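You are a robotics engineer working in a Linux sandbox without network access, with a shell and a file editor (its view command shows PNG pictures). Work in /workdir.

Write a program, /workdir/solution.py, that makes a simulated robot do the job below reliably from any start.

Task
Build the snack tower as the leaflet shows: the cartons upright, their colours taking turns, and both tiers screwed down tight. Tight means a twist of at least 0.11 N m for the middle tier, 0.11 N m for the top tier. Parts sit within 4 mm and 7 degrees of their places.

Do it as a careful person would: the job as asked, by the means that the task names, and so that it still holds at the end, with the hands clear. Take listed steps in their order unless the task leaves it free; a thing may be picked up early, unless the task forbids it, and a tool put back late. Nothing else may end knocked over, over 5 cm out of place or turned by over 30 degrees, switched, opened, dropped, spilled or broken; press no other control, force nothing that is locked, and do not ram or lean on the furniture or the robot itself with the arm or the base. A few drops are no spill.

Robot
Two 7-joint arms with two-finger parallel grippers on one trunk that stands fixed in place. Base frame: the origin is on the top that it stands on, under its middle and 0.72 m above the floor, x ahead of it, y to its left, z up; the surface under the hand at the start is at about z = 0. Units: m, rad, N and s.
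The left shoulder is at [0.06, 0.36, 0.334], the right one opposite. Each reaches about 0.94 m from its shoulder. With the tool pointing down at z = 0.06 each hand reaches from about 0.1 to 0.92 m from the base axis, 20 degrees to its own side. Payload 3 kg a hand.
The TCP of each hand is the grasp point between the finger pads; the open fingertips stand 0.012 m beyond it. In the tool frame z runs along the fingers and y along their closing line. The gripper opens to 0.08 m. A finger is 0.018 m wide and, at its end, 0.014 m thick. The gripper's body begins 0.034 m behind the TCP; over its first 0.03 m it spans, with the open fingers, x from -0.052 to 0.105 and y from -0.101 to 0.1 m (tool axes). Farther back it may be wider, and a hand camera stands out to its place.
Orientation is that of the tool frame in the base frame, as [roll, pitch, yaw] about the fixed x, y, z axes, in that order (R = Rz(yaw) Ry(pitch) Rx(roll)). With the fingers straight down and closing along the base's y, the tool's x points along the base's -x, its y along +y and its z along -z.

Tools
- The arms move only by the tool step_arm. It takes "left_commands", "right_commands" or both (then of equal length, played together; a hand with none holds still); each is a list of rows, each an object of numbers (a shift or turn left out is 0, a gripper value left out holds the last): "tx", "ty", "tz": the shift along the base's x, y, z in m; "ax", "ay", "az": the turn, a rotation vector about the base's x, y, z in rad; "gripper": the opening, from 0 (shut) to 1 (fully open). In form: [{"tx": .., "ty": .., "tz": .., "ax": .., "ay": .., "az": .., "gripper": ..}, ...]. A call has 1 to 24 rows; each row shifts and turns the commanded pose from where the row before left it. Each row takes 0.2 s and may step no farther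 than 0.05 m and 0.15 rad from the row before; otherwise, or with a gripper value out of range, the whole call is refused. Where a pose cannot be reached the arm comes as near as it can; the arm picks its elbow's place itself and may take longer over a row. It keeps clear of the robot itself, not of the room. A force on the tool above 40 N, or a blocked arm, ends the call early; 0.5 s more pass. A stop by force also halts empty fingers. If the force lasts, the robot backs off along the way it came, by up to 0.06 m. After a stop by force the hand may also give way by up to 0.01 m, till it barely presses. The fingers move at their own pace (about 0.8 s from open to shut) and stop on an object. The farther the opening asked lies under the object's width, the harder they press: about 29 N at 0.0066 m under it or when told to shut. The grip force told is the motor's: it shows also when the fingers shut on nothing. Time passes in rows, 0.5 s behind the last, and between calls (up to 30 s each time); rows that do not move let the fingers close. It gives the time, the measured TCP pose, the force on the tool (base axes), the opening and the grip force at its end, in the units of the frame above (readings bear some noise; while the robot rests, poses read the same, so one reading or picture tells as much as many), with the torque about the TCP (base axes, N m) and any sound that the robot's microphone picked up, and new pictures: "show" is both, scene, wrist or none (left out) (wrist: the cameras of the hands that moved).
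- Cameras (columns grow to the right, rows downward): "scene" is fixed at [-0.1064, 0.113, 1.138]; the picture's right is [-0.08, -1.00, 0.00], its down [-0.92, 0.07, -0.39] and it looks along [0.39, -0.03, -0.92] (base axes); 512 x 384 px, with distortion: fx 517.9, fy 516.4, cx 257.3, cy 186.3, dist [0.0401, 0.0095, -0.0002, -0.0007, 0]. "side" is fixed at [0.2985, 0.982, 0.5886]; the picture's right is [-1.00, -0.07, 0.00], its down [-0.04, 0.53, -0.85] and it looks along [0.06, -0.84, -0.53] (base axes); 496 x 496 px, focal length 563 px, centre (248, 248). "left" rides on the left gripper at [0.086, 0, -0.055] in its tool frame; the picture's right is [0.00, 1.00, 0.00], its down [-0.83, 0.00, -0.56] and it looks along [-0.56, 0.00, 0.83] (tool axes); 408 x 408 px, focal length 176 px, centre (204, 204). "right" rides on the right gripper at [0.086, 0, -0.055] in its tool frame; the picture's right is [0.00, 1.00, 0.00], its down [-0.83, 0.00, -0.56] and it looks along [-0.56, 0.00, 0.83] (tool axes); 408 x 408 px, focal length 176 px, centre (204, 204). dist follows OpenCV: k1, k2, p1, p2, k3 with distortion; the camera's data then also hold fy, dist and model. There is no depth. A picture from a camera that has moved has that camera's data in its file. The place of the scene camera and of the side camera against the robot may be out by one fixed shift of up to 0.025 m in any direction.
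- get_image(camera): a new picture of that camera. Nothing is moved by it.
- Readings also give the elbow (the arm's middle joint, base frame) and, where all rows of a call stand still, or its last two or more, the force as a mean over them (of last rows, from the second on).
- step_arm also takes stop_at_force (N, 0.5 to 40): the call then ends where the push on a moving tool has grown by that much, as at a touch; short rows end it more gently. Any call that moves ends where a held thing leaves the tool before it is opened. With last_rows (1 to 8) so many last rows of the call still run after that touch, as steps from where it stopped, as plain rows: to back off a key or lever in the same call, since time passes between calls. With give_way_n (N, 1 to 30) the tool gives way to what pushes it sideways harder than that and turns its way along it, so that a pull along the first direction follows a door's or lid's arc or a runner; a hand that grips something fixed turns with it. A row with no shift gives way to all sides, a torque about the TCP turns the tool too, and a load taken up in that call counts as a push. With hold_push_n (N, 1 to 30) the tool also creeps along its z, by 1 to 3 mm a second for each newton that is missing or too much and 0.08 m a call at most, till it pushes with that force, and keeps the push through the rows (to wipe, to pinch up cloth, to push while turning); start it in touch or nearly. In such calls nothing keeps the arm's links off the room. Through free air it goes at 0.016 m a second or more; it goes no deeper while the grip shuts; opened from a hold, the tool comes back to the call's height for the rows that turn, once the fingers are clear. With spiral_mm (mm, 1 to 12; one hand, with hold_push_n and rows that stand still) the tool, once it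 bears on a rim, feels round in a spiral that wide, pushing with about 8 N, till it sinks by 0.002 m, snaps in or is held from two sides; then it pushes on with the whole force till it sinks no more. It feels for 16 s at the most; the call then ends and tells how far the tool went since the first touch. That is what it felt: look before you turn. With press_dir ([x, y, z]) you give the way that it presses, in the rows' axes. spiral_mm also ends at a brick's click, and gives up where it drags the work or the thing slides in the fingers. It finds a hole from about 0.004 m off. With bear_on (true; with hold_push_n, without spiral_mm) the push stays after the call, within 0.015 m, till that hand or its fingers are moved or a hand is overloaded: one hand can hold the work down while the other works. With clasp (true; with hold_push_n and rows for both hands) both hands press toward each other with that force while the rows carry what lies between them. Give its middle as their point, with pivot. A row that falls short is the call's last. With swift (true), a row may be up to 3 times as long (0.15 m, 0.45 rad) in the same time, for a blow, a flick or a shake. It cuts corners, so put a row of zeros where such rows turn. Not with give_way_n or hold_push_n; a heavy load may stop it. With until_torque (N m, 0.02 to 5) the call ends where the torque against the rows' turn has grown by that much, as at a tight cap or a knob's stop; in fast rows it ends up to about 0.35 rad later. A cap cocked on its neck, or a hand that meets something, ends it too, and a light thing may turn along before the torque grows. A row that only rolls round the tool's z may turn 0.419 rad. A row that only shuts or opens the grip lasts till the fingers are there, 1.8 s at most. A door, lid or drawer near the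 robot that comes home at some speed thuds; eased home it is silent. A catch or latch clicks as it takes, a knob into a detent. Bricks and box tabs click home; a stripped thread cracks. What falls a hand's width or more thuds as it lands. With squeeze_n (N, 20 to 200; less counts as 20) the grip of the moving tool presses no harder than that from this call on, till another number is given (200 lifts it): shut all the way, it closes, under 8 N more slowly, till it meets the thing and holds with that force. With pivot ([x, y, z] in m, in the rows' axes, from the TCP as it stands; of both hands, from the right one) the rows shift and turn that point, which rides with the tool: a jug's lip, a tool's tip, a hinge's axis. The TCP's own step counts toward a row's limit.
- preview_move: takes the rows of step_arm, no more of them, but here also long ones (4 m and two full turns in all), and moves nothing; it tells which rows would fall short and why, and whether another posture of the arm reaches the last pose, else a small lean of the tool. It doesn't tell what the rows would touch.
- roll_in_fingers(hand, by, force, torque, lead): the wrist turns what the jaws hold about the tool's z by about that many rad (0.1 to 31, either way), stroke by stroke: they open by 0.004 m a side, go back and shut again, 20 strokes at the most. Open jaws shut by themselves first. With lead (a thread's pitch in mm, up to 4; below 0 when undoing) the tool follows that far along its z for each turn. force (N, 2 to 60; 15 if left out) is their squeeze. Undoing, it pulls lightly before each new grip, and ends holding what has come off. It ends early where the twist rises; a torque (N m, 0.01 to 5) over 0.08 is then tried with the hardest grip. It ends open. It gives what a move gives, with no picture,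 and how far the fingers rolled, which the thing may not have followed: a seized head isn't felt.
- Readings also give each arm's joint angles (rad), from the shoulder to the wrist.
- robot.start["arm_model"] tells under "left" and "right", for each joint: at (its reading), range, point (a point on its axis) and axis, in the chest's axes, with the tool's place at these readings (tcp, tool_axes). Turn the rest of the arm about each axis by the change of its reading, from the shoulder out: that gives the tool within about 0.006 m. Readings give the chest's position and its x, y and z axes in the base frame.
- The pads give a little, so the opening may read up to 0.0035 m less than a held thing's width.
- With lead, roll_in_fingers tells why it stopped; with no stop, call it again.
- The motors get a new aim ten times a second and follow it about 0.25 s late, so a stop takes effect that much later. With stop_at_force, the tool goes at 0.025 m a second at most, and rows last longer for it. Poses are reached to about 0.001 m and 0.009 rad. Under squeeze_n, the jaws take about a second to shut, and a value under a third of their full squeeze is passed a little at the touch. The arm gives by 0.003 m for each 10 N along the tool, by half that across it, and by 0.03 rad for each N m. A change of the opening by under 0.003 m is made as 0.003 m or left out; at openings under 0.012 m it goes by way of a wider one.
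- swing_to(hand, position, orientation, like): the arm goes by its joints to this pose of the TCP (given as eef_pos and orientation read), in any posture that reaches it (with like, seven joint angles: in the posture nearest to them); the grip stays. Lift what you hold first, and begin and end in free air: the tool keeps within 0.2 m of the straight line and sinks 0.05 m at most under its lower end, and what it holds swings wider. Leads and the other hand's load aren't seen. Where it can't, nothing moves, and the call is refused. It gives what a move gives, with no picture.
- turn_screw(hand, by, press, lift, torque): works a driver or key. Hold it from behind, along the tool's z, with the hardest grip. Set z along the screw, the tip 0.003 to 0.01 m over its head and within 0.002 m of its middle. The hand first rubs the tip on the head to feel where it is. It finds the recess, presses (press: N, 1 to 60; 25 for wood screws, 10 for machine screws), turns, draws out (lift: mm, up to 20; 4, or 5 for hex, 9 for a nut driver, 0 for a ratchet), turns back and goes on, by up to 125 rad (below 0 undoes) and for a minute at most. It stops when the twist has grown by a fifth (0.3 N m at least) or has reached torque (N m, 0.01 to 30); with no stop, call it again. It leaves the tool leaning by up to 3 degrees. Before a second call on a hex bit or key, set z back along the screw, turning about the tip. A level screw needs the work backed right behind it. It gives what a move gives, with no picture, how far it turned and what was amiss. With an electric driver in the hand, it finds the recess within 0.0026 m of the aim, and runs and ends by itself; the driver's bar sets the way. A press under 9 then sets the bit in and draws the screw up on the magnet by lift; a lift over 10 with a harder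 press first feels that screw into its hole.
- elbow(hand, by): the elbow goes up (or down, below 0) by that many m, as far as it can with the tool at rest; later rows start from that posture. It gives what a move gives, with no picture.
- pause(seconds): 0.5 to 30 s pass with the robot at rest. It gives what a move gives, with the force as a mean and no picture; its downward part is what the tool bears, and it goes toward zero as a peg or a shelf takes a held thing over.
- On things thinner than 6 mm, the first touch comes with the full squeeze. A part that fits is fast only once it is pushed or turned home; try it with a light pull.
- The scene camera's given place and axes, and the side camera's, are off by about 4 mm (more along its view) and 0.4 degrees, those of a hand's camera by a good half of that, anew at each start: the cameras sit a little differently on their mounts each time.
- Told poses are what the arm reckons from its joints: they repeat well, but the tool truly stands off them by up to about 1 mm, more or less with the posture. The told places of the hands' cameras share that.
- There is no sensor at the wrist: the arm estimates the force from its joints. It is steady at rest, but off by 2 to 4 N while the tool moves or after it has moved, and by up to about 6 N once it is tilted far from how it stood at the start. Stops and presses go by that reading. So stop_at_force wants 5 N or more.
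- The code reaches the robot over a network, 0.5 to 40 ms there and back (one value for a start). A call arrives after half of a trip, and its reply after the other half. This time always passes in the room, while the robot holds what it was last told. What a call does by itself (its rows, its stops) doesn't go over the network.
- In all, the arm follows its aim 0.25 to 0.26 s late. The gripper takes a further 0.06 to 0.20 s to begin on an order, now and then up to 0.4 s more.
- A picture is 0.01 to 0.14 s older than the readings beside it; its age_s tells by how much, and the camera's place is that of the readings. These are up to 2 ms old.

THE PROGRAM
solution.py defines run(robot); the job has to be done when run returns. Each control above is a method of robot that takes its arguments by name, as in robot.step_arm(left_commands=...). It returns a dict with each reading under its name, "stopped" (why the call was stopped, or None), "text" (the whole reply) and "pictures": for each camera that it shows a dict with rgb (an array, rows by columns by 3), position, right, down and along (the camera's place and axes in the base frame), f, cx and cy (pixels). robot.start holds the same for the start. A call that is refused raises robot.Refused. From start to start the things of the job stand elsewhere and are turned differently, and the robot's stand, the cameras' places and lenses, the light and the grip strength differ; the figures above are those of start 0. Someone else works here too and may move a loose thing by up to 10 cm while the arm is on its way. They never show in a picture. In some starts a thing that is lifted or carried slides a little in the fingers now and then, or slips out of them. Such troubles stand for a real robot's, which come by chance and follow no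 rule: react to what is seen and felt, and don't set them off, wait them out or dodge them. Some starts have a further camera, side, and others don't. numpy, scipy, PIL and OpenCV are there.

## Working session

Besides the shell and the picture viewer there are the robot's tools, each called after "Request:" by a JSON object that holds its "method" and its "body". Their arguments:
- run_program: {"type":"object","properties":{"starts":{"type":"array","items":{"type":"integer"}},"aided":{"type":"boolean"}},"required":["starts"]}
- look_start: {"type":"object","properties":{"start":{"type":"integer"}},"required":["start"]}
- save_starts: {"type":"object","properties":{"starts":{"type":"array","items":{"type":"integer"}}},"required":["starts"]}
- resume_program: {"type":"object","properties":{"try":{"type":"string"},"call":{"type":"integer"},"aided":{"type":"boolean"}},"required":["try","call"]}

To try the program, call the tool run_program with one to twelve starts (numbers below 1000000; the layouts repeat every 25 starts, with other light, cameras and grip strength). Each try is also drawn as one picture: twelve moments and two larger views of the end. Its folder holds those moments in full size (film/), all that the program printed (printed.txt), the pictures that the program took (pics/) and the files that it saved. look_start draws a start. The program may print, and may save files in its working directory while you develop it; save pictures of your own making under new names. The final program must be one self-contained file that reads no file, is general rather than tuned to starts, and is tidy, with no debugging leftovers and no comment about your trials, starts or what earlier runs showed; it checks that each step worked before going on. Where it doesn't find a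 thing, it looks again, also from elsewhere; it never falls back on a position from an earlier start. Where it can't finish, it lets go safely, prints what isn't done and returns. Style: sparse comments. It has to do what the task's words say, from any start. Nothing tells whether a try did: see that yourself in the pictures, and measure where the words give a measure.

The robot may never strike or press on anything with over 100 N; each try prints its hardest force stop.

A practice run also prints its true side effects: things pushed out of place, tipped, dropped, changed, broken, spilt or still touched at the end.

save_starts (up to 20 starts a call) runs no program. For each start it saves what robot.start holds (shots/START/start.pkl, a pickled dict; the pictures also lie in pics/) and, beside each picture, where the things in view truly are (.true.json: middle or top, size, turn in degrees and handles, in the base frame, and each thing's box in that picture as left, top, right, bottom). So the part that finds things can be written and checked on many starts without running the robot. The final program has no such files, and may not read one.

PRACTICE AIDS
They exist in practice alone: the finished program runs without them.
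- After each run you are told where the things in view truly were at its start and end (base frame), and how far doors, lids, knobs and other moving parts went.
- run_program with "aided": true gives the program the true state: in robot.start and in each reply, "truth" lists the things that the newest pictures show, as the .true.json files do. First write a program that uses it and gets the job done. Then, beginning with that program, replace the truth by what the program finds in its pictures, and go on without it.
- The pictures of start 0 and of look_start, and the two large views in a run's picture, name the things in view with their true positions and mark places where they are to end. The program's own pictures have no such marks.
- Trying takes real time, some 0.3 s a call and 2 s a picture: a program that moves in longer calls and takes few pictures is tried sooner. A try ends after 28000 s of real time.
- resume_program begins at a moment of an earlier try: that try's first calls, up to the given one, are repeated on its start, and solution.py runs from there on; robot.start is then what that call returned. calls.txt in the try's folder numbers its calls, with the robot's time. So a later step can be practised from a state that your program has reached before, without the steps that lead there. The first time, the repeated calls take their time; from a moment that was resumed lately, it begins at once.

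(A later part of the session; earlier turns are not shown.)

```bash
cd /workdir && cat src/s7_scene.py
```

```text
# ---------------------------------------------------------------- the scene and what to do next

COUNTS = {'base': 1, 'hoop': 1, 'middle': 1, 'top': 1, 'holder': 1, 'parts board': 1, 'carton board': 1,
          'leaflet': 1, 'teal': 3, 'red': 3, 'pink': 2, 'yellow': 2, 'lollipop': 3, 'side table': 1}
# The parts of a step, what carries them, their seats on it, and how far above a seat they enter and are let go.
Step = namedtuple('Step', 'kinds carrier seats entry release')
STEPS = (Step(('red', 'teal'), 'base', raised(BASE_POCKETS, BIG[2] / 2), POCKET_DEPTH, 0.0),
         Step(('hoop',), 'base', around(6) @ at(z=0.032) @ rz(np.pi), 0.076, 0.0745),
         Step(('middle',), 'base', at(z=[BASE_SEAT]), SCREW, 0.0045),
         Step(('pink', 'yellow'), 'middle', raised(MIDDLE_POCKETS, SMALL[2] / 2), POCKET_DEPTH, 0.0),
         Step(('top',), 'middle', at(z=[MIDDLE_SEAT]), SCREW, 0.0045),
         Step(('lollipop',), 'top', raised(HOLES, STICK - HOLE_DEPTH), HOLE_DEPTH, 0.007))
STEP_OF = {kind: step for step in STEPS for kind in step.kinds}
FLOORS = {'base': 0.0, 'middle': BASE_SEAT, 'top': BASE_SEAT + MIDDLE_SEAT}


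def merged(things):
    """One shape of several things, in the frame of the first."""
    shape, edges, count = Shape(things[0].shape.solids), [], 0
    for thing in things:
        T, e = inv(things[0].T) @ thing.T, thing.shape.edges.copy()
        e['p'], e['owner'] = apply(T, e['p']), e['owner'] + count
        for name in ('tangent', 'a', 'b'):
            e[name] = e[name] @ axes(T).T
        edges.append(e)
        count += len(thing.shape.solids)
    shape.solids, shape.edges = moved(solids_of(things), inv(things[0].T)), np.concatenate(edges)
    shape.radius = norm(shape.edges['p']).max() + HEAD
    return shape


class Scene:
    def __init__(self):
        self.things, self.mishaps = [], []

    def of(self, *kinds):
        return [thing for thing in self.things if thing.kind in kinds]

    def tower(self):
        return self.of('base') + [thing for thing in self.things if thing.seated]

    def loose(self, kinds=STEP_OF):
        return [thing for thing in self.of(*kinds) if not thing.seated and not thing.doubted]

    def in_doubt(self):
        return [thing for thing in self.things if thing.doubted]

    def missing(self):
        counts = {kind: count - sum(not thing.doubted for thing in self.of(kind)) for kind, count in COUNTS.items()}
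        return {kind: count for kind, count in counts.items() if count}

    def undone(self, kind):
        return COUNTS[kind] - sum(thing.seated and thing.tight for thing in self.of(kind))

    def step(self):
        return next((step for step in STEPS if any(map(self.undone, step.kinds))), None)

    def due(self):
        return [thing for thing in self.of(*self.step().kinds) if not (thing.seated and thing.tight)] if self.step() else []

    def start_afresh(self):
        self.mishaps = []
        for thing in self.things:
            thing.times_set_aside = 0
        for thing in self.due():
            thing.doubted, thing.views = True, []

    def solids(self, *without):
        return solids_of([thing for thing in self.things if thing not in without and not thing.doubted])

    def left_edge(self):
        if self.of('side table'):
            return self.of('side table')[0].T[1, 3]
        ys = [thing.T[1, 3] for thing in self.things]
        return (max(ys) + min(ys) + TABLE_WIDTH) / 2

    def obstacles(self, *without):
        """What a hand has to keep clear of; lollipops in their holes give way a little."""
        things = [grown(thing.solids, -0.003 * (thing.seated and thing.kind == 'lollipop'))
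                  for thing in self.things if thing not in without]
        return join(room_solids(self.left_edge()), *things)

    def ground(self, points):
        height = np.zeros(points.shape[:-1])
        for board in self.of('parts board', 'carton board'):
            local = np.abs((points - pos(board.T)) @ axes(board.T))
            height = np.maximum(height, BOARD * (local < board.shape.solids['half'][0])[..., :2].all(-1))
        return height

    # Keeping up with the pictures

    def candidates(self, kind, wanted, views):
        others, height = self.solids(), 0.07 * (1 + sum(thing.kind in FLOORS for thing in self.tower()))
        if kind in CARTONS or kind == 'lollipop':
            return find_painted(kind, wanted, views, others, max(height, 0.14), self.free_seats(kind))
        if kind == 'hoop':
            return [find_hoop(views, others, self.free_seats(kind))]
        return [(find_round if kind in FLOORS else find_straight)(kind, views, others)]

    def find_missing(self, views, held=None):
        if len(self.tower()) > 1 and any(thing.doubted and thing.kind in FLOORS for thing in self.tower()):
            self.find_tower(views, outline_matches('base', views, join(), 0, [0], count=1)[0] @ around(60))
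        for kind, wanted in self.missing().items():
            for thing in self.candidates(kind, wanted, views):
                if thing.quality > (0.45 if thing.shape.radius < 0.15 else 0.25):
                    self.add(thing)
        for thing in [thing for kind in STEP_OF for thing in self.loose([kind]) if thing is not held]:
            self.read_print(thing)
            self.try_seat(thing)

    def add(self, thing):
        """Takes in a thing that was found, in place of the nearest one of its kind that was in doubt."""
        stale = [old for old in self.of(thing.kind) if old.doubted]
        if old := min(stale, key=lambda old: norm(pos(old.T - thing.T)), default=None):
            self.things.remove(old)
            thing.times_set_aside = old.times_set_aside
            if norm(pos(old.T - thing.T)) < 0.005:
                thing.false_alarms, thing.turned, thing.tight = old.false_alarms + 1, old.turned, old.tight
            for board in self.of('parts board') * (thing.kind == 'holder'):
                T = level(thing.T) @ inv(level(old.T)) @ board.T
                board.T = fit_pose(board.shape, T, thing.views, self.solids(board), (6, 4, 2.5), weight=LEVEL)[0]
        self.things.append(thing)

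    def read_print(self, thing):
        if thing.kind in CARTONS:
            evidence = print_evidence(thing, thing.views, self.solids(thing)) + thing.right_way_up
            thing.T, thing.right_way_up = thing.T @ ry(np.pi * (evidence < 0)), min(abs(evidence), 0.15)

    def find_tower(self, views, guesses):
        tower = self.tower()
        shape, others = merged(tower), self.solids(*tower)
        views = best_views(views, pos(guesses[0]), 3)
        T = max((fit_pose(shape, T, views, others, (4, 2), weight=LEVEL) for T in guesses), key=lambda fit: fit[1])[0]
        T, quality = fit_pose(shape, T, views, others, weight=LEVEL)
        if quality > 0.45:
            self.set_pose(tower[0], T)
            for thing in tower:
                thing.doubted, thing.views = False, list(views)

    def settle_tier(self, tier, view):
        """Finds how a tier and the tower under it are turned after the screwing."""
        seat = STEP_OF[tier.kind].seats[0]
        tier.seated, tier.views, tier.T = False, [view], self.carrier(tier.kind).T @ seat
        self.find_tower([view], self.of('base')[0].T @ rz(np.arange(-40, 11, 5) * DEG))
        for _ in range(2):
            tier.T = with_best_heading(tier)
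            self.refine(tier, view)
        tier.seated, tier.T = True, placed(level(tier.T), pos(self.carrier(tier.kind).T @ seat))
        tier.tight = tier.tight and not tier.doubted

    def check(self, view, *without):
        """Doubts the things that a new view should show but doesn't."""
        for thing in self.things:
            lost = thing.doubted and not thing.views
            if lost or thing in without or thing.shape.radius > 0.15 or norm(pos(thing.T - view.T)) > 0.38:
                continue
            others = solids_of([other for other in self.things if other is not thing])
            if edge_count(view, thing, others) > 0.2 * len(thing.shape.edges):
                quality = quality_at(thing.shape, thing.T, view, others)
                in_shade = thing.seated and not thing.doubted and outline_share(thing.shape, thing.T, view, others) > 0.18
                thing.false_alarms += thing.doubted and quality >= 0.55
                thing.doubted = quality < (0.55 if thing.doubted else 0.3 / 2 ** thing.false_alarms) and not in_shade
                thing.views = thing.views[-5:] + [view] * (quality > 0.45)

    def shows_tower(self, view):
        tower = self.tower()
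        return quality_at(merged(tower), tower[0].T, view, self.solids(*tower)) > 0.27

    def resting_poses(self, thing, views):
        """A thing's pose put down on what is close under it; at a board's edge that is either of two levels."""
        main, ray = thing.solids[:1 + (thing.kind in FLOORS)], unit(pos(thing.T - views[-1].T))
        floors = np.unique(self.ground(pos(thing.T) + 0.008 * around(4)[:, :3, 0]))
        gaps = (main['T'][:, 2, 3] - extent(main, UP[None, None])[:, 0]).min() - floors
        gap = min([*gaps] + [off[2] for off in pos(thing.T - self.free_seats(thing.kind)) if norm(off) < 0.008], key=abs)
        if len(gaps) > 1 and len(views) > 2 and abs(gap) < 0.005 and ray[2] < -0.5:
            return at(*np.outer(ray / ray[2], -gaps)) @ thing.T
        return [raised(thing.T, -gap)] if abs(gap) < 0.0035 else []

    def stick_down(self, T):
        """A lying lollipop's pose with its stick on the ground, if it is nearly so."""
        along = np.linspace(0.025, STICK, 9)
        stick = apply(T, np.outer(-along, UP))
        angle = ((stick[:, 2] - self.ground(stick) - 0.0018) / along).min()
        return nudged(T, np.r_[0, 0, 0, angle * unit(cross(T[:3, 2], UP))]) if abs(angle) < 0.14 else T

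    def refine(self, thing, view=None):
        """Fits a thing to its views, to the latest alone if it has shifted since the others."""
        def fit(views, windows):
            if thing in self.tower():
                prior = raised(thing.T, FLOORS[thing.kind] - thing.T[2, 3])
                return fit_pose(thing.shape, thing.T, views, others, windows, prior, LEVEL)
            poses, spin = self.resting_poses(thing, views), 0.05
            if thing.kind == 'lollipop' and lean(thing.T) > 1:
                poses, spin = map(self.stick_down, poses), (0.012, 0.012, 0.05)
            fits = [fit_pose(thing.shape, T, views, others, windows, T, spread_of((0.02, 0.02, 0.0005), spin)) for T in poses]
            fits = fits or [fit_pose(thing.shape, thing.T, views, others, windows, thing.T, spread_of(0.005, 0.1))]
            return max(fits, key=lambda found: found[1])

        others = self.solids(thing)
        if view:
            shown, facing = edge_count(view, thing, others), edge_count(view, thing, join())
            if shown < max(20, 0.07 * len(thing.shape.edges)):
                return
            T, quality = fit([view], (7, 4, 2.5, 1.5))
            if shown < 0.7 * facing and 0.15 < quality < 0.55:
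                return
            thing.doubted = quality < 0.4 and not (thing.seated and self.shows_tower(view))
            if quality < 0.4:
                return
            thing.views = [old for old in thing.views if old is not view][-3:] + [view]
            if differ(T, thing.T, 0.0025, 0.08):
                common = fit(thing.views, (4, 2.5, 1.5))[0]
                if fit_pose(thing.shape, common, [view], others, (1.5,), weight=spread_of(0.0003, 0.005))[1] > quality - 0.07:
                    T = common
                else:
                    thing.views = [view]
            self.set_pose(thing, T)
        T, thing.quality = fit(thing.views, (2.5, 1.5, 1.5))
        self.set_pose(thing, T)
        if thing.kind == 'hoop':
            thing.T = with_best_heading(thing)

    def set_pose(self, thing, T):
        if thing in self.tower():
            shift = raised(level(T), FLOORS[thing.kind] - T[2, 3]) @ inv(thing.T)
            for part in self.tower():
                part.T = shift @ part.T
        else:
            thing.T = level(T) if thing.kind not in CARTONS and lean(T) < 2 * DEG else T

    # Seats

    def carrier(self, kind):
        return self.of(STEP_OF[kind].carrier)[0]

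    def free_seats(self, kind):
        """The seats that a kind of part may take next: colours take turns, and the bow goes before a red carton."""
        step = STEP_OF.get(kind)
        if not step or not any(thing.kind == step.carrier for thing in self.tower()):
            return np.zeros((0, 4, 4))
        seats = self.carrier(kind).T @ step.seats
        free = np.ones(len(seats), bool)
        for thing in self.tower():
            apart = np.arange(len(seats)) - norm(pos(seats @ at(y=-0.06 * (kind == 'hoop')) - thing.T)).argmin()
            if thing.kind in step.kinds:
                free &= (apart != 0) & ((kind not in CARTONS) | (apart % 2 == (thing.kind != kind)))
            if (kind, thing.kind) == ('hoop', 'red'):
                free &= apart % 2 == 0
        return seats[free]

    def try_seat(self, thing):
        for seat in self.free_seats(thing.kind):
            error = inv(seat) @ thing.T
            turned = thing.kind in CARTONS and abs(error[1, 0]) > 0.11
            high = error[2, 3] - 0.005 * (thing.kind in TIERS)
            if norm(pos(error)[:2]) < (0.007 if thing.kind == 'lollipop' else 0.0045) and -0.008 < high < 0.004:
                if lean(error) < (10 if thing.kind == 'lollipop' else 6) * DEG and not turned:
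                    thing.seated, thing.T = True, seat @ rz(heading(error) * (thing.kind not in CARTONS))

    # Choosing a move

    def station(self, thing, grasps, poses, plays, costs=0.0, without=()):
        return Station(thing.kind, grasps, poses, self.obstacles(thing, *without), plays, costs, self.mishaps)

    def source(self, thing, T=None, without=()):
        T = thing.T if T is None else T
        if thing.kind == 'lollipop':
            return self.station(thing, lollipop_grasps(T, self.ground, self.solids(thing, *without)), T[None], PICK_PLAY, without=without)
        return self.station(thing, GRASPS[thing.kind], alike(thing.kind, T), PICK_PLAY, without=without)

    def grasp_cost(self, thing, T=None, without=(), most=7):
        source = self.source(thing, T, without)
        move = best_move(thing, source, source, most)
        return move.cost if move else np.inf

    def to_seat(self, thing, source, most=np.inf):
        seats = self.free_seats(thing.kind)
        seats = seats[clearance(moved(thing.shape.solids, seats), self.solids(thing, *self.tower())) > 0.001]
        if STEP_OF[thing.kind] is not self.step() or not len(seats):
            return None
        G, poses = source.grasps['T'], alike(thing.kind, raised(seats, STEP_OF[thing.kind].release))
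        if thing.kind in TIERS:
            costs = np.where(G[:, 2, 2] < -0.997, 0, np.inf)
        elif thing.kind == 'lollipop':
            # A hand keeps to its own side and begins with the far hole.
            leftward = poses[:, 1, :3] @ G[:, :3, 2].T + 100 * (poses[:, 1, 3:] - poses[:, 1, 3].mean())
            costs = np.where(unsure(source.grasps), np.inf, [leftward - leftward.min(), leftward.max() - leftward])
        else:
            # The foot has to show in the hand's camera.
            costs = 2 * np.maximum(G[:, 2, 0], 0) + np.where(G[:, 2, 0] > 0.6, np.inf, 0)
        move = best_move(thing, source, self.station(thing, source.grasps, poses, PUT_PLAY, costs), most)
        return move and move._replace(purpose='seat')

    def regrip(self, tier):
        grasps = GRASPS[tier.kind][GRASPS[tier.kind]['T'][:, 2, 2] < -0.997]
        station = self.station(tier, grasps, alike(tier.kind, tier.T), PICK_PLAY)
        move = best_move(tier, station, station)
        return move and move._replace(purpose='tighten')

    def free_spots(self, thing, count=7):
        span = 0.05 if thing.kind == 'lollipop' else thing.shape.radius
        spots = np.stack(mesh(np.arange(0.22, 0.6, 0.02), self.left_edge() - np.arange(0.12, TABLE_WIDTH - 0.15, 0.02), [0]), 1)
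        heights = self.ground(spots[:, None] + (span + 0.004) * around(12)[:, :3, 0])
        spots = (spots + heights[:, :1] * UP)[np.ptp(heights, axis=1) == 0]
        others = self.obstacles(thing, *self.of('parts board', 'carton board', 'side table'))[1:]
        room = clearance(moved(drum(span, 0, 0.12), at(*spots.T)), others, 0.09)
        radius = np.min([norm((spots - pos(T))[:, :2]) for T in SHOULDER.values()], 0)
        costs = 15 * (0.09 - room) + norm(spots - pos(thing.T)) + 10 * np.maximum(0.33 - radius, 0)
        costs, chosen = costs + 50 * (room < 0.005), []
        for k in np.argsort(costs):
            if len(chosen) < count and (norm(spots[chosen] - spots[k]) > 0.09).all():
                chosen.append(k)
        return spots[chosen], np.where(costs < 50, costs, np.inf)[chosen]

    def rests(self, thing, grasps, upright=False):
        """A station of poses at free spots; lying ones cost more where the hand can't lean over their top end."""
        stances = [np.eye(4)]
        if thing.kind in CARTONS:
            stances += [] if upright else list(rx(np.pi / 2) @ around(4))
            stances = [raised(T, np.abs(T[2, :3]) @ CARTONS[thing.kind] / 2) for T in stances]
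        if thing.kind == 'lollipop':
            rolls = rz(np.arctan2(thing.T[2, 1], -thing.T[2, 0])) @ around(36 if len(grasps) < 3 else 1)
            stances = [at(0.02, 0, HEAD + drop) @ ry(82.2 * DEG) @ roll for drop in (0, 0.003) for roll in rolls]
        spots, costs = self.free_spots(thing)
        poses = (at(*spots.T)[:, None, None] @ around(12)[:, None] @ np.array(stances)).reshape(-1, 4, 4)
        leaning = at(*pos(poses).T) @ rz(pointing(poses)) @ at(0.03, 0, 0.03) @ ry(0.8) @ DOWN
        hemmed_in = clearance(moved(join(SHUT_HAND[6:], ball((0, 0, -0.24), 0.1)), leaning), self.obstacles(thing)) < 0.003
        reach = np.min([np.abs(norm(pos(leaning @ inv(FLANGE) - T)) - 0.5) for T in SHOULDER.values()], 0)
        costs = np.repeat(costs, 12 * len(stances)) + (lean(poses) > 1) * (3 + 4 * hemmed_in + 15 * np.maximum(reach - 0.1, 0))
        return self.station(thing, grasps, poses, PUT_PLAY, costs[:, None])

    def aside(self, thing, source):
        """A move to a free spot, if possible to one from which the thing can go on toward its seat."""
        target, moves = self.rests(thing, source.grasps), []
        while len(moves) < 6 and (move := best_move(thing, source, target)):
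            onward = self.source(thing, move.end.T)
            if STEP_OF[thing.kind] is not self.step() or self.to_seat(thing, onward, 4.5):
                return move
            moves.append((move, onward))
            target.ban(move.end.T)
        for move, onward in moves:
            if best_move(thing, onward, self.rests(thing, onward.grasps, upright=True)):
                return move
        return moves[0][0] if moves else None

    def turn(self, carton):
        """Fingers set askew round a carton, which turn it to suit the hand as they shut."""
        found, grasps = [], GRASPS[carton.kind]
        for T, angle in itertools.product(alike(carton.kind, carton.T), np.array([12, -12, 24, -24, 34, -34]) * DEG):
            tools = T @ grasps['T']
            about = at(*pos(tools).T) @ rz(angle) @ at(*-pos(tools).T)
            askew = grasps.copy()
            askew['T'], askew['spare'], askew['cost'] = inv(carton.T) @ about @ tools, 0.039 * abs(angle), grasps['cost'] + abs(angle)
            fingers = hand_at(askew['T'], askew['width'] + askew['spare'] + 2 * PUSH_PLAY[0])
            room = clearance(moved(carton.shape.solids, raised(inv(about) @ T, 0.002)), self.obstacles(carton))
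            found.append(askew[(np.abs(tools[:, 2, 1]) < 0.2) & (room > -0.003) & (clearance(fingers, carton.shape.solids) > 0.002)])
        station = self.station(carton, np.concatenate(found), carton.T[None], PUSH_PLAY)
        move = best_move(carton, station, station, 9) if len(station.grasps) else None
        return move and move._replace(purpose='turn')

    def way_to_room(self, thing):
        """Places round a thing, and from each how far it would have to slide to where a hand fits over it."""
        reach, solids = np.arange(-50, 51) * 0.005, join(self.obstacles(thing), *FOOT.values())
        shifts = at(*mesh(reach, reach))
        free = clearance(moved(thing.solids[:1], raised(shifts, 0.002)), solids, 0.001) > -0.003
        places, source = pos(shifts @ thing.T), self.source(thing)
        tools, grasps = (source.poses[:, None] @ source.grasps['T']).reshape(-1, 4, 4), np.tile(source.grasps, len(source.poses))
        tried = free & (np.arange(len(free)) % 8 == 0) & np.all([norm(places - pos(T)) > 0.39 for T in SHOULDER.values()], 0)
        left = np.full(len(free), 0.4)
        for k in np.argsort(grasps['cost'] + 100 * grasps['spare'] + 10 * tools[:, 2, 2] - 100 * tools[:, 2, 3])[:8]:
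            hands = hand_at(shifts[tried] @ tools[k], np.full(tried.sum(), grasps['width'][k] + 0.008))
            left[np.flatnonzero(tried)[clearance(hands, solids, 0.003) > 0.002]] = 0
        steps = -0.005 * np.hypot(*np.mgrid[-1:2, -1:2])
        for _ in range(80):
            left = np.where(free, ndimage.grey_erosion(left.reshape(len(reach), -1), structure=steps).ravel(), 0.4)
        return places[free], left[free]

    def push(self, thing):
        """A straight push with shut fingers to where the thing is easier to grasp, or on the way there."""
        best, lengths = Move(thing, None, None, 25), np.arange(1, 21) * 0.01
        places, left = self.way_to_room(thing)
        fans = (rz(pointing(thing.T)) @ around(24))[:, None] @ rz(np.array([0, 3, -3, 6, -6]) * DEG)
        for fan in fans[5:20] if thing.kind == 'lollipop' else fans:
            poses = fan[:, None] @ at(lengths) @ inv(fan)[:, None] @ thing.T
            room = np.array([clearance(moved(thing.shape.solids[:1], raised(T, 0.002)), self.obstacles(thing)) for T in poses])
            runs = np.cumprod(room > -np.minimum(0.05 * lengths, 0.003) - 0.001, 1).sum(1)
            way, poses, stops = fan[runs.argmax()], poses[runs.argmax()], [k for k in (2, 4, 7, 11, 15, 19) if k < runs.max()]
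            pushers = pusher_poses(thing, way, self.ground(pos(thing.T))) if stops else []
            source = len(pushers) and self.station(thing, pushers, thing.T[None], PUSH_PLAY)
            if not source or not best_move(thing, source, source):
                continue
            for k in stops:
                move = best_move(thing, source, self.station(thing, pushers, poses[k:k + 1], PUSH_PLAY), best.cost - 15 * lengths[k])
                if move and source.spaces[HANDS.index(move.end.hand)].line(move.start.q, move.end.tool, SHUT_HAND) is not None:
                    cost = move.cost + 15 * lengths[k] + 60 * max(min(0.16, thing.T[0, 3]) - poses[k, 0, 3], 0)
                    further = left[norm(places - pos(poses[k])).argmin()]
                    cost += min(self.grasp_cost(thing, poses[k], most=min(7, best.cost - cost)), 8 + 30 * further)
                    best = min(best, move._replace(cost=cost, purpose='push'), key=lambda move: move.cost)
        return best if best.start else None

    def roll(self, lollipop):
        """A stroke over the head that rolls it round the stick's end, toward where it is easier to grasp."""
        T, best = lollipop.T, Move(lollipop, None, None, 30)
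        end = at(*pos(T @ at(z=-STICK)))
        for sense in (1, -1):
            way = rz(pointing(T) + sense * 96 * DEG)
            poses, to_go = end @ rz(sense * 0.11 * np.arange(1, 15)) @ inv(end) @ T, np.inf
            room = clearance(moved(lollipop.shape.solids[:1], raised(poses, 0.003)), self.obstacles(lollipop))
            for k, rolled in enumerate(poses[np.minimum.accumulate(room) > -0.001][1::2]):
                lying = raised(rolled, self.ground(pos(rolled)) + HEAD - rolled[2, 3])
                to_go = min(to_go, 1.5 * k + self.grasp_cost(lollipop, lying, most=min(7, to_go - 1.5 * k)))
            for slant in np.array([0, 15, -15, 30, -30, 40, 52]) * DEG:
                rollers, extra = roller_poses(T, way @ ry(slant)), to_go + 4 * abs(slant)
                strokes = at(*pos(way @ ry(slant / 2) @ at([0, 0.03])).T)
                ends = [self.station(lollipop, rollers, stroke @ T[None], PUSH_PLAY) for stroke in strokes]
                if move := best_move(lollipop, *ends, best.cost - extra):
                    best = move._replace(cost=move.cost + extra, purpose='roll')
        return best if best.start else None

    def way_out(self, lollipop):
        """A frame on the ground under a lollipop's stick, its x across the stick and toward the freer side."""
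        T, spot = lollipop.T, pos(lollipop.T @ at(z=-0.032))
        ways = at(*spot[:2], self.ground(spot)) @ rz(pointing(T) + np.array([100, -100]) * DEG)
        return ways[clearance(moved(ball((0.05, 0, 0.05), 0), ways), join(self.obstacles(lollipop), *FOOT.values()), 0.1).argmax()]

    def rake(self, lollipop):
        """A move that sets another lollipop's stick behind this one's, where the fingers can't get."""
        over, beside = mesh(np.arange(0, 46, 15) * DEG, np.arange(-30, 31, 15) * DEG)
        poses = alike('lollipop', self.way_out(lollipop) @ at(-0.008 - 0.01 * over, 0, 0.002) @ ry(over) @ rx(beside) @ at(z=STICK))
        moves = []
        for other in [other for other in self.of('lollipop') if other is not lollipop]:
            source = self.source(other)
            blocked_poses = clearance(moved(other.shape.solids, raised(poses, 0.002)), self.solids(other)) < 0.001
            costs = np.where(blocked_poses[:, None] | unsure(source.grasps), np.inf, lean(poses)[:, None] + 2 * other.seated)
            moves.append(best_move(other, source, self.station(other, source.grasps, poses, PUT_PLAY, costs)))
        move = min(filter(None, moves), key=lambda move: move.cost, default=None)
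        return move and move._replace(purpose='rake', stroke=0.055 * self.way_out(lollipop)[:3, 0])

    def burden(self, thing):
        """How much of the other loose things lies or leans on this one."""
        others = [other for other in self.loose() if other is not thing]
        covered = clearance(moved(thing.shape.solids, raised(thing.T, np.array([0.01, 0.03]))), solids_of(others)).min() < -0.003
        slanted = [other for other in others if other.kind in CARTONS and np.abs(other.T[2, :3]).max() < 0.99]
        return 9 * covered + 2 * (clearance(thing.solids[None], solids_of(slanted))[0] < 0.003)

    def next_move(self):
        due = sorted(self.due(), key=self.burden)
        if due[0].seated:
            return self.regrip(due[0])
        sources = {thing: self.source(thing) for thing in due}
        moves = [self.to_seat(thing, sources[thing]) for thing in due]
        best = min(filter(None, moves), default=None,
                   key=lambda move: move.cost + self.burden(move.thing) - 1.5 * (lean(move.thing.T) > 0.5))
        if best and best.cost + self.burden(best.thing) < 6.5:
            return best
        for thing in due:
            if self.burden(thing) < 9 and np.isfinite(self.grasp_cost(thing)) and thing.times_set_aside < 2:
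                if move := self.aside(thing, sources[thing]):
                    return move
        if best and (best.cost < 11 or np.isfinite(self.grasp_cost(best.thing))):
            return best
        return next(filter(None, map(self.make_room, due)), best)

    def make_room(self, thing):
        """A move that frees a thing: of a neighbour if those are what is in the way, else of the thing where it lies."""
        def clear_away(others):
            return next(filter(None, (self.aside(other, self.source(other)) for other in others)), None)

        hemmed_in = self.burden(thing) >= 9 or not np.isfinite(self.grasp_cost(thing))
        around_it = thing.solids if hemmed_in else solids_of(self.tower())
        gaps = {other: clearance(around_it[None], other.solids, 0.1)[0] for other in self.loose() if other is not thing}
        near, move = [other for other in sorted(gaps, key=gaps.get) if gaps[other] < 0.1 and other.times_set_aside < 3], None
        if np.isfinite(self.grasp_cost(thing, without=near)):
            move = clear_away(sorted(near, key=lambda other: np.isinf(self.grasp_cost(thing, without=[other]))))
        if hemmed_in and thing.kind == 'lollipop' and thing.T[2, 3] < 0.04:
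            move = move or self.roll(thing)
            move = move or np.isfinite(self.grasp_cost(thing, most=10)) and clear_away([thing]) or self.rake(thing)
        if hemmed_in:
            move = move or clear_away(other for other in near if gaps[other] < 0.02)
            move = move or thing.kind in CARTONS and self.turn(thing) or self.push(thing) or clear_away(near)
        return move or clear_away([thing])
```

```bash
cd /workdir && cat src/s6_plan.py
```

```text
# ---------------------------------------------------------------- grasps

# The tool's pose in a thing's frame, the width it holds, how much more it needs to get there, and how poor a hold it is.
GRASP = np.dtype([('T', float, (4, 4)), ('width', float), ('spare', float), ('cost', float)])
FROM_PAD = DOWN @ at(z=-0.003)
PICK_PLAY, PUT_PLAY, PUSH_PLAY = (0.003, 0.008), (0.0025, 0.0045), (0.004,)
PAD_POINTS = np.stack(mesh(np.linspace(-0.0075, 0.0075, 6), [0], np.linspace(-0.0045, 0.0105, 6)), 1)


def grasp_rows(kind, T, width, cost, spare=0.0):
    rows = np.zeros(len(T), GRASP)
    rows['T'], rows['width'], rows['spare'], rows['cost'] = T, width, spare, cost
    rows = rows[rows['cost'] < 4]
    return rows[clearance(moved(hand_solids(width)[6:], rows['T']), SHAPES[kind].solids) > 0.007]


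def carton_grasps(kind):
    found = []
    for frame in (np.eye(4), rz(np.pi / 2), rx(np.pi / 2), rx(-np.pi / 2)):
        half = np.abs(CARTONS[kind] @ axes(frame)) / 2
        if half[1] > 0.03:
            continue
        spots = [h - np.array([0.011, 0.006] if h > 0.015 else [0.006, 0.002]) for h in half[::2]]
        x, z, pitch = mesh(*[np.r_[0, s, -s] for s in spots], np.arange(-180, 180, 10) * DEG)
        local = at(x, 0, z) @ ry(pitch) @ FROM_PAD
        bearing = np.clip((half - np.abs(apply(local, PAD_POINTS))).min(2) / 0.003 + 0.5, 0, 1).mean(1)
        T = frame @ local
        found.append(grasp_rows(kind, T, 2 * half[1], 2 * (1 - bearing) + 9 * (bearing < 0.5) + 15 * np.abs(x)))
    return np.concatenate(found)


def post_grasps(kind, width, heights):
    z, pitch = mesh(heights, np.arange(-50, 51, 10) * DEG)
    return grasp_rows(kind, at(z=z) @ ry(pitch) @ FROM_PAD, width, np.abs(pitch) + 50 * (z - heights[0]))


def hoop_grasps():
    yaw, pitch, flip = mesh(np.arange(-150, 151, 15) * DEG, np.arange(-30, 31, 15) * DEG, [0, np.pi])
    T = rz(yaw) @ at(0, HOOP_RADIUS, 0.014) @ ry(pitch) @ rz(flip) @ FROM_PAD
    return grasp_rows('hoop', T, 0.002, 4 * np.abs(pitch) + 1.5 * np.abs(np.cos(3 * yaw)) + 0.5 * np.abs(np.sin(yaw)))


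def dipped(T, tool, hoop, angle):
    """A pose turned about its own origin so that the hoop's side away from the tool goes down."""
    return nudged(T, np.r_[0, 0, 0, angle * unit(cross(hoop[:3, 2], pos(hoop - tool)))])


def lollipop_grasps(T, ground, others):
    """By the head or by the stick; fingers that come askew open wider and turn it as they shut, which needs room."""
    def from_above(spot, lowest):
        yaw, pitch, low = mesh(np.arange(0, 360, 6) * DEG, np.arange(-60, 61, 10) * DEG, lowest)
        rise = 0.009 * (np.cos(pitch) + np.abs(np.sin(pitch))) + low
        G = inv(T) @ at(*spot) @ at(z=rise) @ rz(yaw) @ ry(pitch) @ FROM_PAD
        return G, np.arcsin(np.minimum(np.abs(G[:, 2, 1]), 0.99)), rise

    G, skew, rise = from_above(pos(T), np.array([0.003, 0.0055, 0.0092]) - HEAD)
    neck = np.maximum((0.009 * np.sin(skew) + 0.004) / np.cos(skew) - HEAD, 0)
    costs = 3 * np.sin(skew) ** 2 + (rise / 0.0055) ** 2 + 9 * (skew > 0.96) + 9 * (rise > 0.0077)
    found = [grasp_rows('lollipop', G, 2 * HEAD, costs, 2 * neck)]
    for along, low in ((0.034, -0.0037), (0.046, -0.0025)):
        spot = pos(T @ at(z=-along))
        G, skew, _ = from_above(spot, [max(low, ground(spot) + 0.0018 - spot[2])])
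        costs = 30 * along + skew ** 2 + 9 * (skew > 1.1) + 9 * (np.abs(G[:, 2, 2]) > 0.75)
        rows = grasp_rows('lollipop', G, 0.0036, costs, 0.02 * np.tan(skew))
        swivel = (heading(T @ rows['T']) - pointing(T) + np.pi / 2) % np.pi - np.pi / 2
        turned = at(*spot + 0.003 * UP) @ rz(swivel) @ at(*-spot) @ T
        rows['cost'] += 3 * (clearance(moved(SHAPES['lollipop'].solids, turned), others, 0) < -0.004)
        found.append(rows)
    return np.concatenate(found)


def unsure(grasps):
    """Which grasps of a lollipop leave it open where the stick points."""
    return (grasps['spare'] > 0.001) | (grasps['width'] < HEAD)


def roller_poses(T, face):
    """Shut fingertips on a lollipop's head: their end or its edge lies in a plane, trailing along that one's x."""
    yaw, tilt = mesh(np.arange(4) * np.pi / 2, np.arange(-45, 46, 15) * DEG)
    across = np.where(np.cos(2 * yaw) > 0, 0.012, 0.009)
    tips = at(*pos(T)) @ face @ at(z=HEAD + 0.0015) @ rx(tilt) @ at(across - 0.019, across * np.sign(tilt))
    return grasp_rows('lollipop', inv(T) @ tips @ rz(yaw) @ DOWN @ at(z=-0.012), 0, 100 * across + np.abs(tilt), -2 * PUSH_PLAY[0])


def pusher_poses(thing, way, ground):
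    """Shut fingers behind a thing, in the form of grasps."""
    leans = np.array([0, 20, -20, 40, -40]) * DEG
    yaw, pitch, roll, high, behind = mesh(np.arange(4) * np.pi / 2, leans, leans, [0.004, 0.0115], [0.014, 0.02, 0.028])
    T = at(*pos(thing.T)) @ way @ at(-extent(thing.solids[:1], way[None, None, :3, 0])[0, 0] - behind)
    T = T @ rz(yaw) @ ry(pitch) @ rx(roll) @ DOWN @ at(z=-0.008)
    corners = np.stack(mesh([-0.009, 0.009], [-0.0145, 0.0145], [0.012]), 1)
    T = raised(T, ground + high - apply(T, corners)[..., 2].min(1))
    touching = clearance(moved(hand_solids(0)[:6], T), thing.solids) < 0.003
    cost = 30 * behind + 60 * high + 0.5 * (np.abs(pitch) + np.abs(roll)) + 9 * touching
    return grasp_rows(thing.kind, inv(thing.T) @ T, 0, cost, -2 * PUSH_PLAY[0])


GRASPS = {kind: carton_grasps(kind) for kind in CARTONS}
GRASPS.update(middle=post_grasps('middle', 0.03, [0.051]), top=post_grasps('top', 0.04, [0.023, 0.028]), hoop=hoop_grasps())


def alike(kind, poses):
    """Poses together with all those in which the thing looks the same."""
    count = {'hoop': 1, 'middle': 12, 'top': 12, 'lollipop': 24}.get(kind, 2)
    return (poses[..., None, :, :] @ around(count)).reshape(-1, 4, 4)


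# ---------------------------------------------------------------- planning

HOVER = 0.09
# The hoop goes out of round in a squeeze, so it is carried canted in a gap between the pads.
HOOP_GAP, CANT = 0.005, 14 * DEG
SHUT_HAND = join(hand_solids(0)[:6], grown(hand_solids(0)[6:], 0.003))


def hand_at(T, width):
    """The hand's solids, with some room to spare round its body, for poses and openings."""
    solids = moved(SHUT_HAND, T)
    spread = (T[..., :3, 1] * np.asarray(width)[..., None] / 2)[..., None, :]
    solids['T'][..., :3, :3, 3] += spread
    solids['T'][..., 3:6, :3, 3] -= spread
    return solids


def room_solids(left_edge):
    return join(block((-1, 1), (-1.5, 1.5), (-0.2, 0)), block((0.705, 1), (-1.5, 1.5), (0, 1.5)), POLE,
                block((-1, 1), (left_edge + 0.015, 1.5), (0, 0.1)), block((-1, 1), (-1.5, left_edge - TABLE_WIDTH), (0, 1.5)))


class Space:
    """What one arm has to keep clear of."""

    def __init__(self, hand, solids, other_q=PARKED):
        self.hand = hand
        other_arm = grown(arm_solids(OTHER[hand], other_q[None], SHUT_HAND)[0], 0.02)
        self.solids = join(solids, other_arm, FOOT[OTHER[hand]], ball(pos(SHOULDER[OTHER[hand]]), 0.125))
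        # The robot keeps a margin round its feet, which doesn't hold for a load.
        self.bare = join(solids, other_arm, *[foot[:2] for foot in FOOT.values()])

    def room(self, q, carried, limit=0.02):
        arm, load = np.split(arm_solids(self.hand, q, carried), [len(LINK_BALLS) + len(SHUT_HAND)], 1)
        arm['grow'][:, :len(LINK_BALLS)] += 0.006
        pairs = (arm[:, 8:], self.solids), (arm[:, FIRST_FOREARM_BALL:], FOOT[self.hand]), (load, self.bare)
        return np.min([clearance(moving, fixed, limit) for moving, fixed in pairs if moving.size], 0)

    def line(self, q, goal, carried):
        """The posture after a straight move to a pose, if the arm can make it without a touch."""
        path = follow(self.hand, q, goal)
        return path[-1] if path is not None and self.room(path[1:], carried, 0.002).min() > 0.0005 else None

    def swings(self, a, b, carried, least):
        q = np.linspace(a, b, int(np.abs((b - a) * [1, 1, 1, 1, 0.5, 0.5, 0.3]).max() / 0.04) + 3)
        return self.room(q[1:-1], carried, least + 0.001).min() >= least

    def hover(self, q, carried):
        """A posture above this one that a single swing joins to it, or None."""
        T = tool_at(self.hand, q)
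        away = at(*0.05 * unit(min((pos(T - shoulder) * (1, 1, 0) for shoulder in SHOULDER.values()), key=norm)))
        goals = raised(T, HOVER), raised(T, HOVER / 3) @ at(z=-HOVER), away @ raised(T, HOVER)
        for above in sorted((eased(self.hand, q, goal) for goal in goals), key=lambda above: above[1] - q[1] > 0.25):
            if self.swings(q, above, carried, 0.002) and self.room(above[None], carried)[0] > 0.008:
                return above
        return None

    def retreats(self, q):
        T = tool_at(self.hand, q)
        home = unit(pos(SHOULDER[self.hand] - T) * (0.5, 1, 0))
        shifts = 0.06 * UP, 0.14 * UP, 0.24 * UP, 0.06 * UP + 0.13 * home, (0, 0.12 * np.sign(home[1]), 0)
        folded = np.r_[q[0], READY[1:6], q[6]], np.r_[q[0], PARKED[1:4], q[4:]], np.r_[PARKED[:4], q[4:]]
        return [eased(self.hand, q, at(*shift) @ T) for shift in shifts] + list(folded)

    def route(self, start, end, carried):
        """Postures to swing through from one to another, or None."""
        room = self.room(np.array([start, end]), carried, 0.023).min()
        least = room - min(0.003, abs(room) / 2)
        if self.swings(start, end, carried, least):
            return [end]
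        vias = [self.retreats(q) for q in (start, (start + end) / 2, end)]
        ways = [[start] + [q for q in way if q is not None] + [end] for way in itertools.product(*[[None] + v for v in vias])]
        ways.sort(key=lambda way: (np.abs(np.diff(way, axis=0)).max(1) + 0.5).sum() + 4 * tool_at(self.hand, np.array(way))[:, 2, 3].max())
        for margin in (least, min(least, 0.004)):
            known = {}
            for way in ways:
                for a, b in zip(way, way[1:]):
                    if (id(a), id(b)) not in known:
                        known[id(a), id(b)] = self.swings(a, b, carried, margin)
                    if not known[id(a), id(b)]:
                        break
                else:
                    return way[1:]
        return None


class Visit:
    """A hand at a thing: the thing's pose, the grasp, the play beside each pad and the arm's postures."""

    def __init__(self, hand, kind, T, grasp, play):
        self.hand, self.kind, self.T, self.grasp = hand, kind, T, grasp
        self.opening = grasp['width'] + grasp['spare'] + 2 * play
        self.tool, self.load = T @ grasp['T'], moved(SHAPES[kind].solids, inv(grasp['T']))
        self.lift = 0.04 if kind == 'lollipop' and lean(T) < 0.3 else 0.026 + 0.15 * lean(T) * (kind == 'hoop')
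        backs = np.arange(0.015, 0.051, 0.005)
        free = clearance(moved(block((-0.01, 0.01), (-0.03, 0.03), (-0.03, 0.012)), at(z=-backs)), self.load) > 0.004
        self.back = at(z=-backs[free.argmax() if free.any() else -1])
        self.q = self.empty_hover = self.laden_hover = self.cost = None

    def reach(self, space):
        """Looks for a posture from which the arm can leave, both with the thing and without."""
        T, fingers = self.tool, hand_at(np.eye(4), self.opening)
        options = postures(self.hand, T)[:30]
        options = options[space.room(options, fingers[6:], 0.003) > 0.001] if len(options) else options
        for _ in range(3):
            if not len(options):
                break
            self.q, options = options[0], options[np.abs(options - options[0]).max(1) > 0.4]
            ends = space.line(self.q, T @ self.back, fingers), space.line(self.q, raised(T, self.lift), fingers)
            if self.kind == 'hoop':
                ends += space.line(self.q, dipped(raised(T, 0.01), T, self.T, -CANT), hand_at(np.eye(4), 0)[6:]),
            if all(end is not None for end in ends):
                self.empty_hover, self.laden_hover = space.hover(ends[0], fingers), space.hover(ends[1], join(fingers, self.load))
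                if self.empty_hover is not None and self.laden_hover is not None:
                    return True
        return False


class Station:
    """The costs of holding a thing at some poses, by hand, pose and grasp; checked only as far as needed."""

    def __init__(self, kind, grasps, poses, solids, plays, costs, mishaps):
        self.kind, self.grasps, self.poses, self.plays = kind, grasps, poses, plays
        self.solids = join(solids, *FOOT.values())
        self.spaces = [Space(hand, solids) for hand in HANDS]
        along = apply(placed(poses, 0), grasps['T'][:, :3, 2])
        tilt = np.arccos(np.clip(-along[..., 2], -1, 1))
        wrist = apply(poses, pos(grasps['T'])) - FLANGE[2, 3] * along
        reach = np.array([norm(wrist - pos(SHOULDER[hand])) for hand in HANDS])
        self.cost = 0.6 * tilt ** 2 + 6 * (reach - 0.48) ** 2 + 8 * np.maximum(0.32 - reach, 0) + costs
        for hand, tool in mishaps:
            away = norm(wrist - pos(tool @ inv(FLANGE))) + norm(apply(poses, pos(grasps['T'] @ MOUNT)) - pos(tool @ MOUNT))
            self.cost[HANDS.index(hand)] += np.exp(-(away / 0.1) ** 2)
        self.cost[(tilt > 95 * DEG) | (reach < 0.16) | (reach > 0.79)] = np.inf
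        self.play, self.visits = np.zeros(tilt.shape), {}
        self.best = self.cost.min(1)

    def fit_hand(self, p, g):
        tools, width = self.poses[p] @ self.grasps['T'][g], self.grasps['width'][g] + self.grasps['spare'][g]
        room = np.zeros((len(self.plays), len(p)))
        for k, play in enumerate(self.plays):
            wanted = room[k - 1] >= self.plays[k - 1] if k else np.ones(len(p), bool)
            room[k, wanted] = clearance(hand_at(tools[wanted], width[wanted] + 2 * play), self.solids, min(play, 0.005))
        self.play[p, g], room = np.array(self.plays)[room.argmax(0)], room.max(0)
        self.cost[:, p, g] += np.where(room < 0.0008, np.inf, 2 * (np.maximum(0.004 - room, 0) / 0.003) ** 2)
        self.best[:, np.unique(g)] = self.cost[:, :, np.unique(g)].min(1)

    def fit_arm(self, h, p, g):
        visit = self.visits[h, p, g] = Visit(HANDS[h], self.kind, self.poses[p], self.grasps[g], self.play[p, g])
        self.cost[h, p, g] += max(awkwardness(visit.q) - 1, 0) if visit.reach(self.spaces[h]) else np.inf
        visit.cost, self.best[h, g] = self.cost[h, p, g], self.cost[h, :, g].min()

    def settled(self, h, g, elsewhere):
        """Checks the most promising visit with this hand and grasp a step further; gives it once it has passed."""
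        p = self.cost[h, :, g].argmin()
        if not self.play[p, g]:
            near = np.union1d(np.argsort((self.best + elsewhere).min(0))[:300], [g])
            total = np.where(self.play[:, near] > 0, np.inf, (self.cost[:, :, near] + elsewhere[:, None, near]).min(0))
            total[p, near == g] = -1
            order = np.argsort(total, axis=None)[:min(300, np.isfinite(total).sum())]
            self.fit_hand(order // len(near), near[order % len(near)])
            return None
        if (h, p, g) not in self.visits:
            self.fit_arm(h, p, g)
        return self.visits[h, p, g] if np.isfinite(self.cost[h, p, g]) else None

    def ban(self, T):
        self.cost[:, (np.abs(self.poses[:, :3, 2:] - T[:3, 2:]) < 0.001).all((1, 2))] = np.inf
        self.best = self.cost.min(1)


class InHand:
    """Stands in for the station of a thing that is held already, and for the visit there."""
    cost = 0.0

    def __init__(self, hand, grasps):
        self.grasps, self.best = grasps, np.where(np.array(HANDS)[:, None] == hand, np.zeros(len(grasps)), np.inf)

    def settled(self, *_):
        return self


Move = namedtuple('Move', 'thing start end cost purpose stroke', defaults=['aside', None])


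def best_move(thing, source, target, most=np.inf):
    """The cheapest pair of visits that takes a thing from one station to another."""
    move = None
    for count in range(1000):
        total = source.best + target.best + source.grasps['cost']
        h, g = np.unravel_index(total.argmin(), total.shape)
        if not total[h, g] < (move.cost - 0.01 * count if move else most):
            break
        start = source.settled(h, g, target.best + source.grasps['cost'])
        end = start and target.settled(h, g, source.best + source.grasps['cost'])
        if end and (cost := start.cost + end.cost + source.grasps['cost'][g]) < (move.cost if move else most):
            move = Move(thing, start, end, cost)
    return move


def watch_postures(hand, solids, other_arm, marks):
    """Postures from which a hand's camera sees some marks, one above the other, closely and from sides well apart."""
    space, fingers, found = Space(hand, join(solids, other_arm.ravel())), hand_at(np.eye(4), 0.08), []
    blockers = join(grown(solids, 0.007 * (solids['grow'] != 0)), other_arm[1, :-11], other_arm[1, -5:])
    far, rise, roll, high = mesh([0.13, 0.16, 0.2], np.array([0, 15, 30]) * DEG, np.arange(8) * np.pi / 4, [0.1, 0.35, 0.6])
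    for side in around(18):
        tools = at(*marks[1]) @ side @ ry(np.pi / 2 + rise) @ at(z=-far) @ rz(roll) @ rx(-high) @ inv(MOUNT)
        x, y, z = np.moveaxis(apply(inv(tools @ MOUNT), marks), -1, 0)
        shown = ((np.abs(x) < z) & (-z < y) & (y < np.where(np.abs(x) < 0.3 * z, 0.65, -0.22) * z)).all(1)
        roomy = clearance(moved(fingers, tools), space.solids, 0.03) > 0.022
        costs, options = np.where(shown & roomy, 12 * far + tools[:, 2, 2], np.inf), []
        for k in [k for k in np.argsort(costs)[:30] if costs[k] < 3]:
            eye = pos(tools[k] @ MOUNT)
            if not blocked(eye, marks, blockers).any():
                arm_behind = blocked(eye, eye + 6 * (marks[1:3] - eye), other_arm[1]).mean()
                options += [(costs[k] + arm_behind + awkwardness(q), q, side[:3, 0]) for q in postures(hand, tools[k])[:1]]
        options.sort(key=lambda option: option[0])
        found += itertools.islice((option for option in options if space.room(option[1][None], fingers, 0.03)[0] > 0.02), 2)
    choices = [(sum(post[0] - 9 for post in posts) + sum(0.3 * np.abs(a[1] - b[1]).max() + 0.7 / (1.001 - abs(a[2] @ b[2]))
                                                         for a, b in itertools.combinations(posts, 2)), posts)
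               for count in (0, 2, 3) for posts in itertools.combinations(found, count)]
    return [post[1] for post in min(choices, key=lambda choice: choice[0])[1]]


def outlooks(solids, carried, points, weights, views):
    """Hands and postures, best first, whose cameras show most of some weighted points from sides not yet taken."""
    def shown(cameras):
        local = apply(inv(cameras), points)
        x, y, z = np.moveaxis(local, -1, 0)
        return (np.abs(x) < z) & (-z < y) & (y < 0.2 * z) & (norm(local) < 0.38)

    earlier = [(unit(pos(view.T) - points), shown(view.T)) for view in views]
    weights = weights * 0.4 ** sum(seen for _, seen in earlier)
    centre = points[(np.exp(-(norm(points[:, None] - points) / 0.12) ** 2) @ weights * weights).argmax()]
    yaw, tilt = mesh(np.arange(0, 360, 45) * DEG, np.array([-15, 10, 35]) * DEG)
    options = []
    for eye in centre + np.vstack([0.24 * UP, 0.21 * UP + 0.13 * around(8)[:, :3, 0], 0.19 * UP + 0.21 * around(8)[:, :3, 0]]):
        gains = weights * ~blocked(eye, points, solids, 0.8)
        for direction, seen in earlier:
            gains = gains * np.where(seen, np.clip(norm(unit(eye - points) - direction) / 0.6, 0, 1), 1)
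        tools = at(*eye) @ rz(yaw) @ ry(tilt) @ DOWN @ at(*-pos(MOUNT))
        gains = shown(tools @ MOUNT) @ (gains / norm(points - eye)) * np.cos(tilt)
        options += [(gain * liking, hand, T) for gain, T in zip(gains, tools) for hand, liking in zip(carried, (1, 0.6))]
    spaces = {hand: Space(hand, solids) for hand in carried}
    for _, hand, T in sorted(options, key=lambda option: -option[0]):
        q = postures(hand, T)[:1]
        if len(q) and awkwardness(q[0]) < 1.2 and spaces[hand].room(q, carried[hand], 0.04)[0] > 0.03:
            yield hand, q[0]
```

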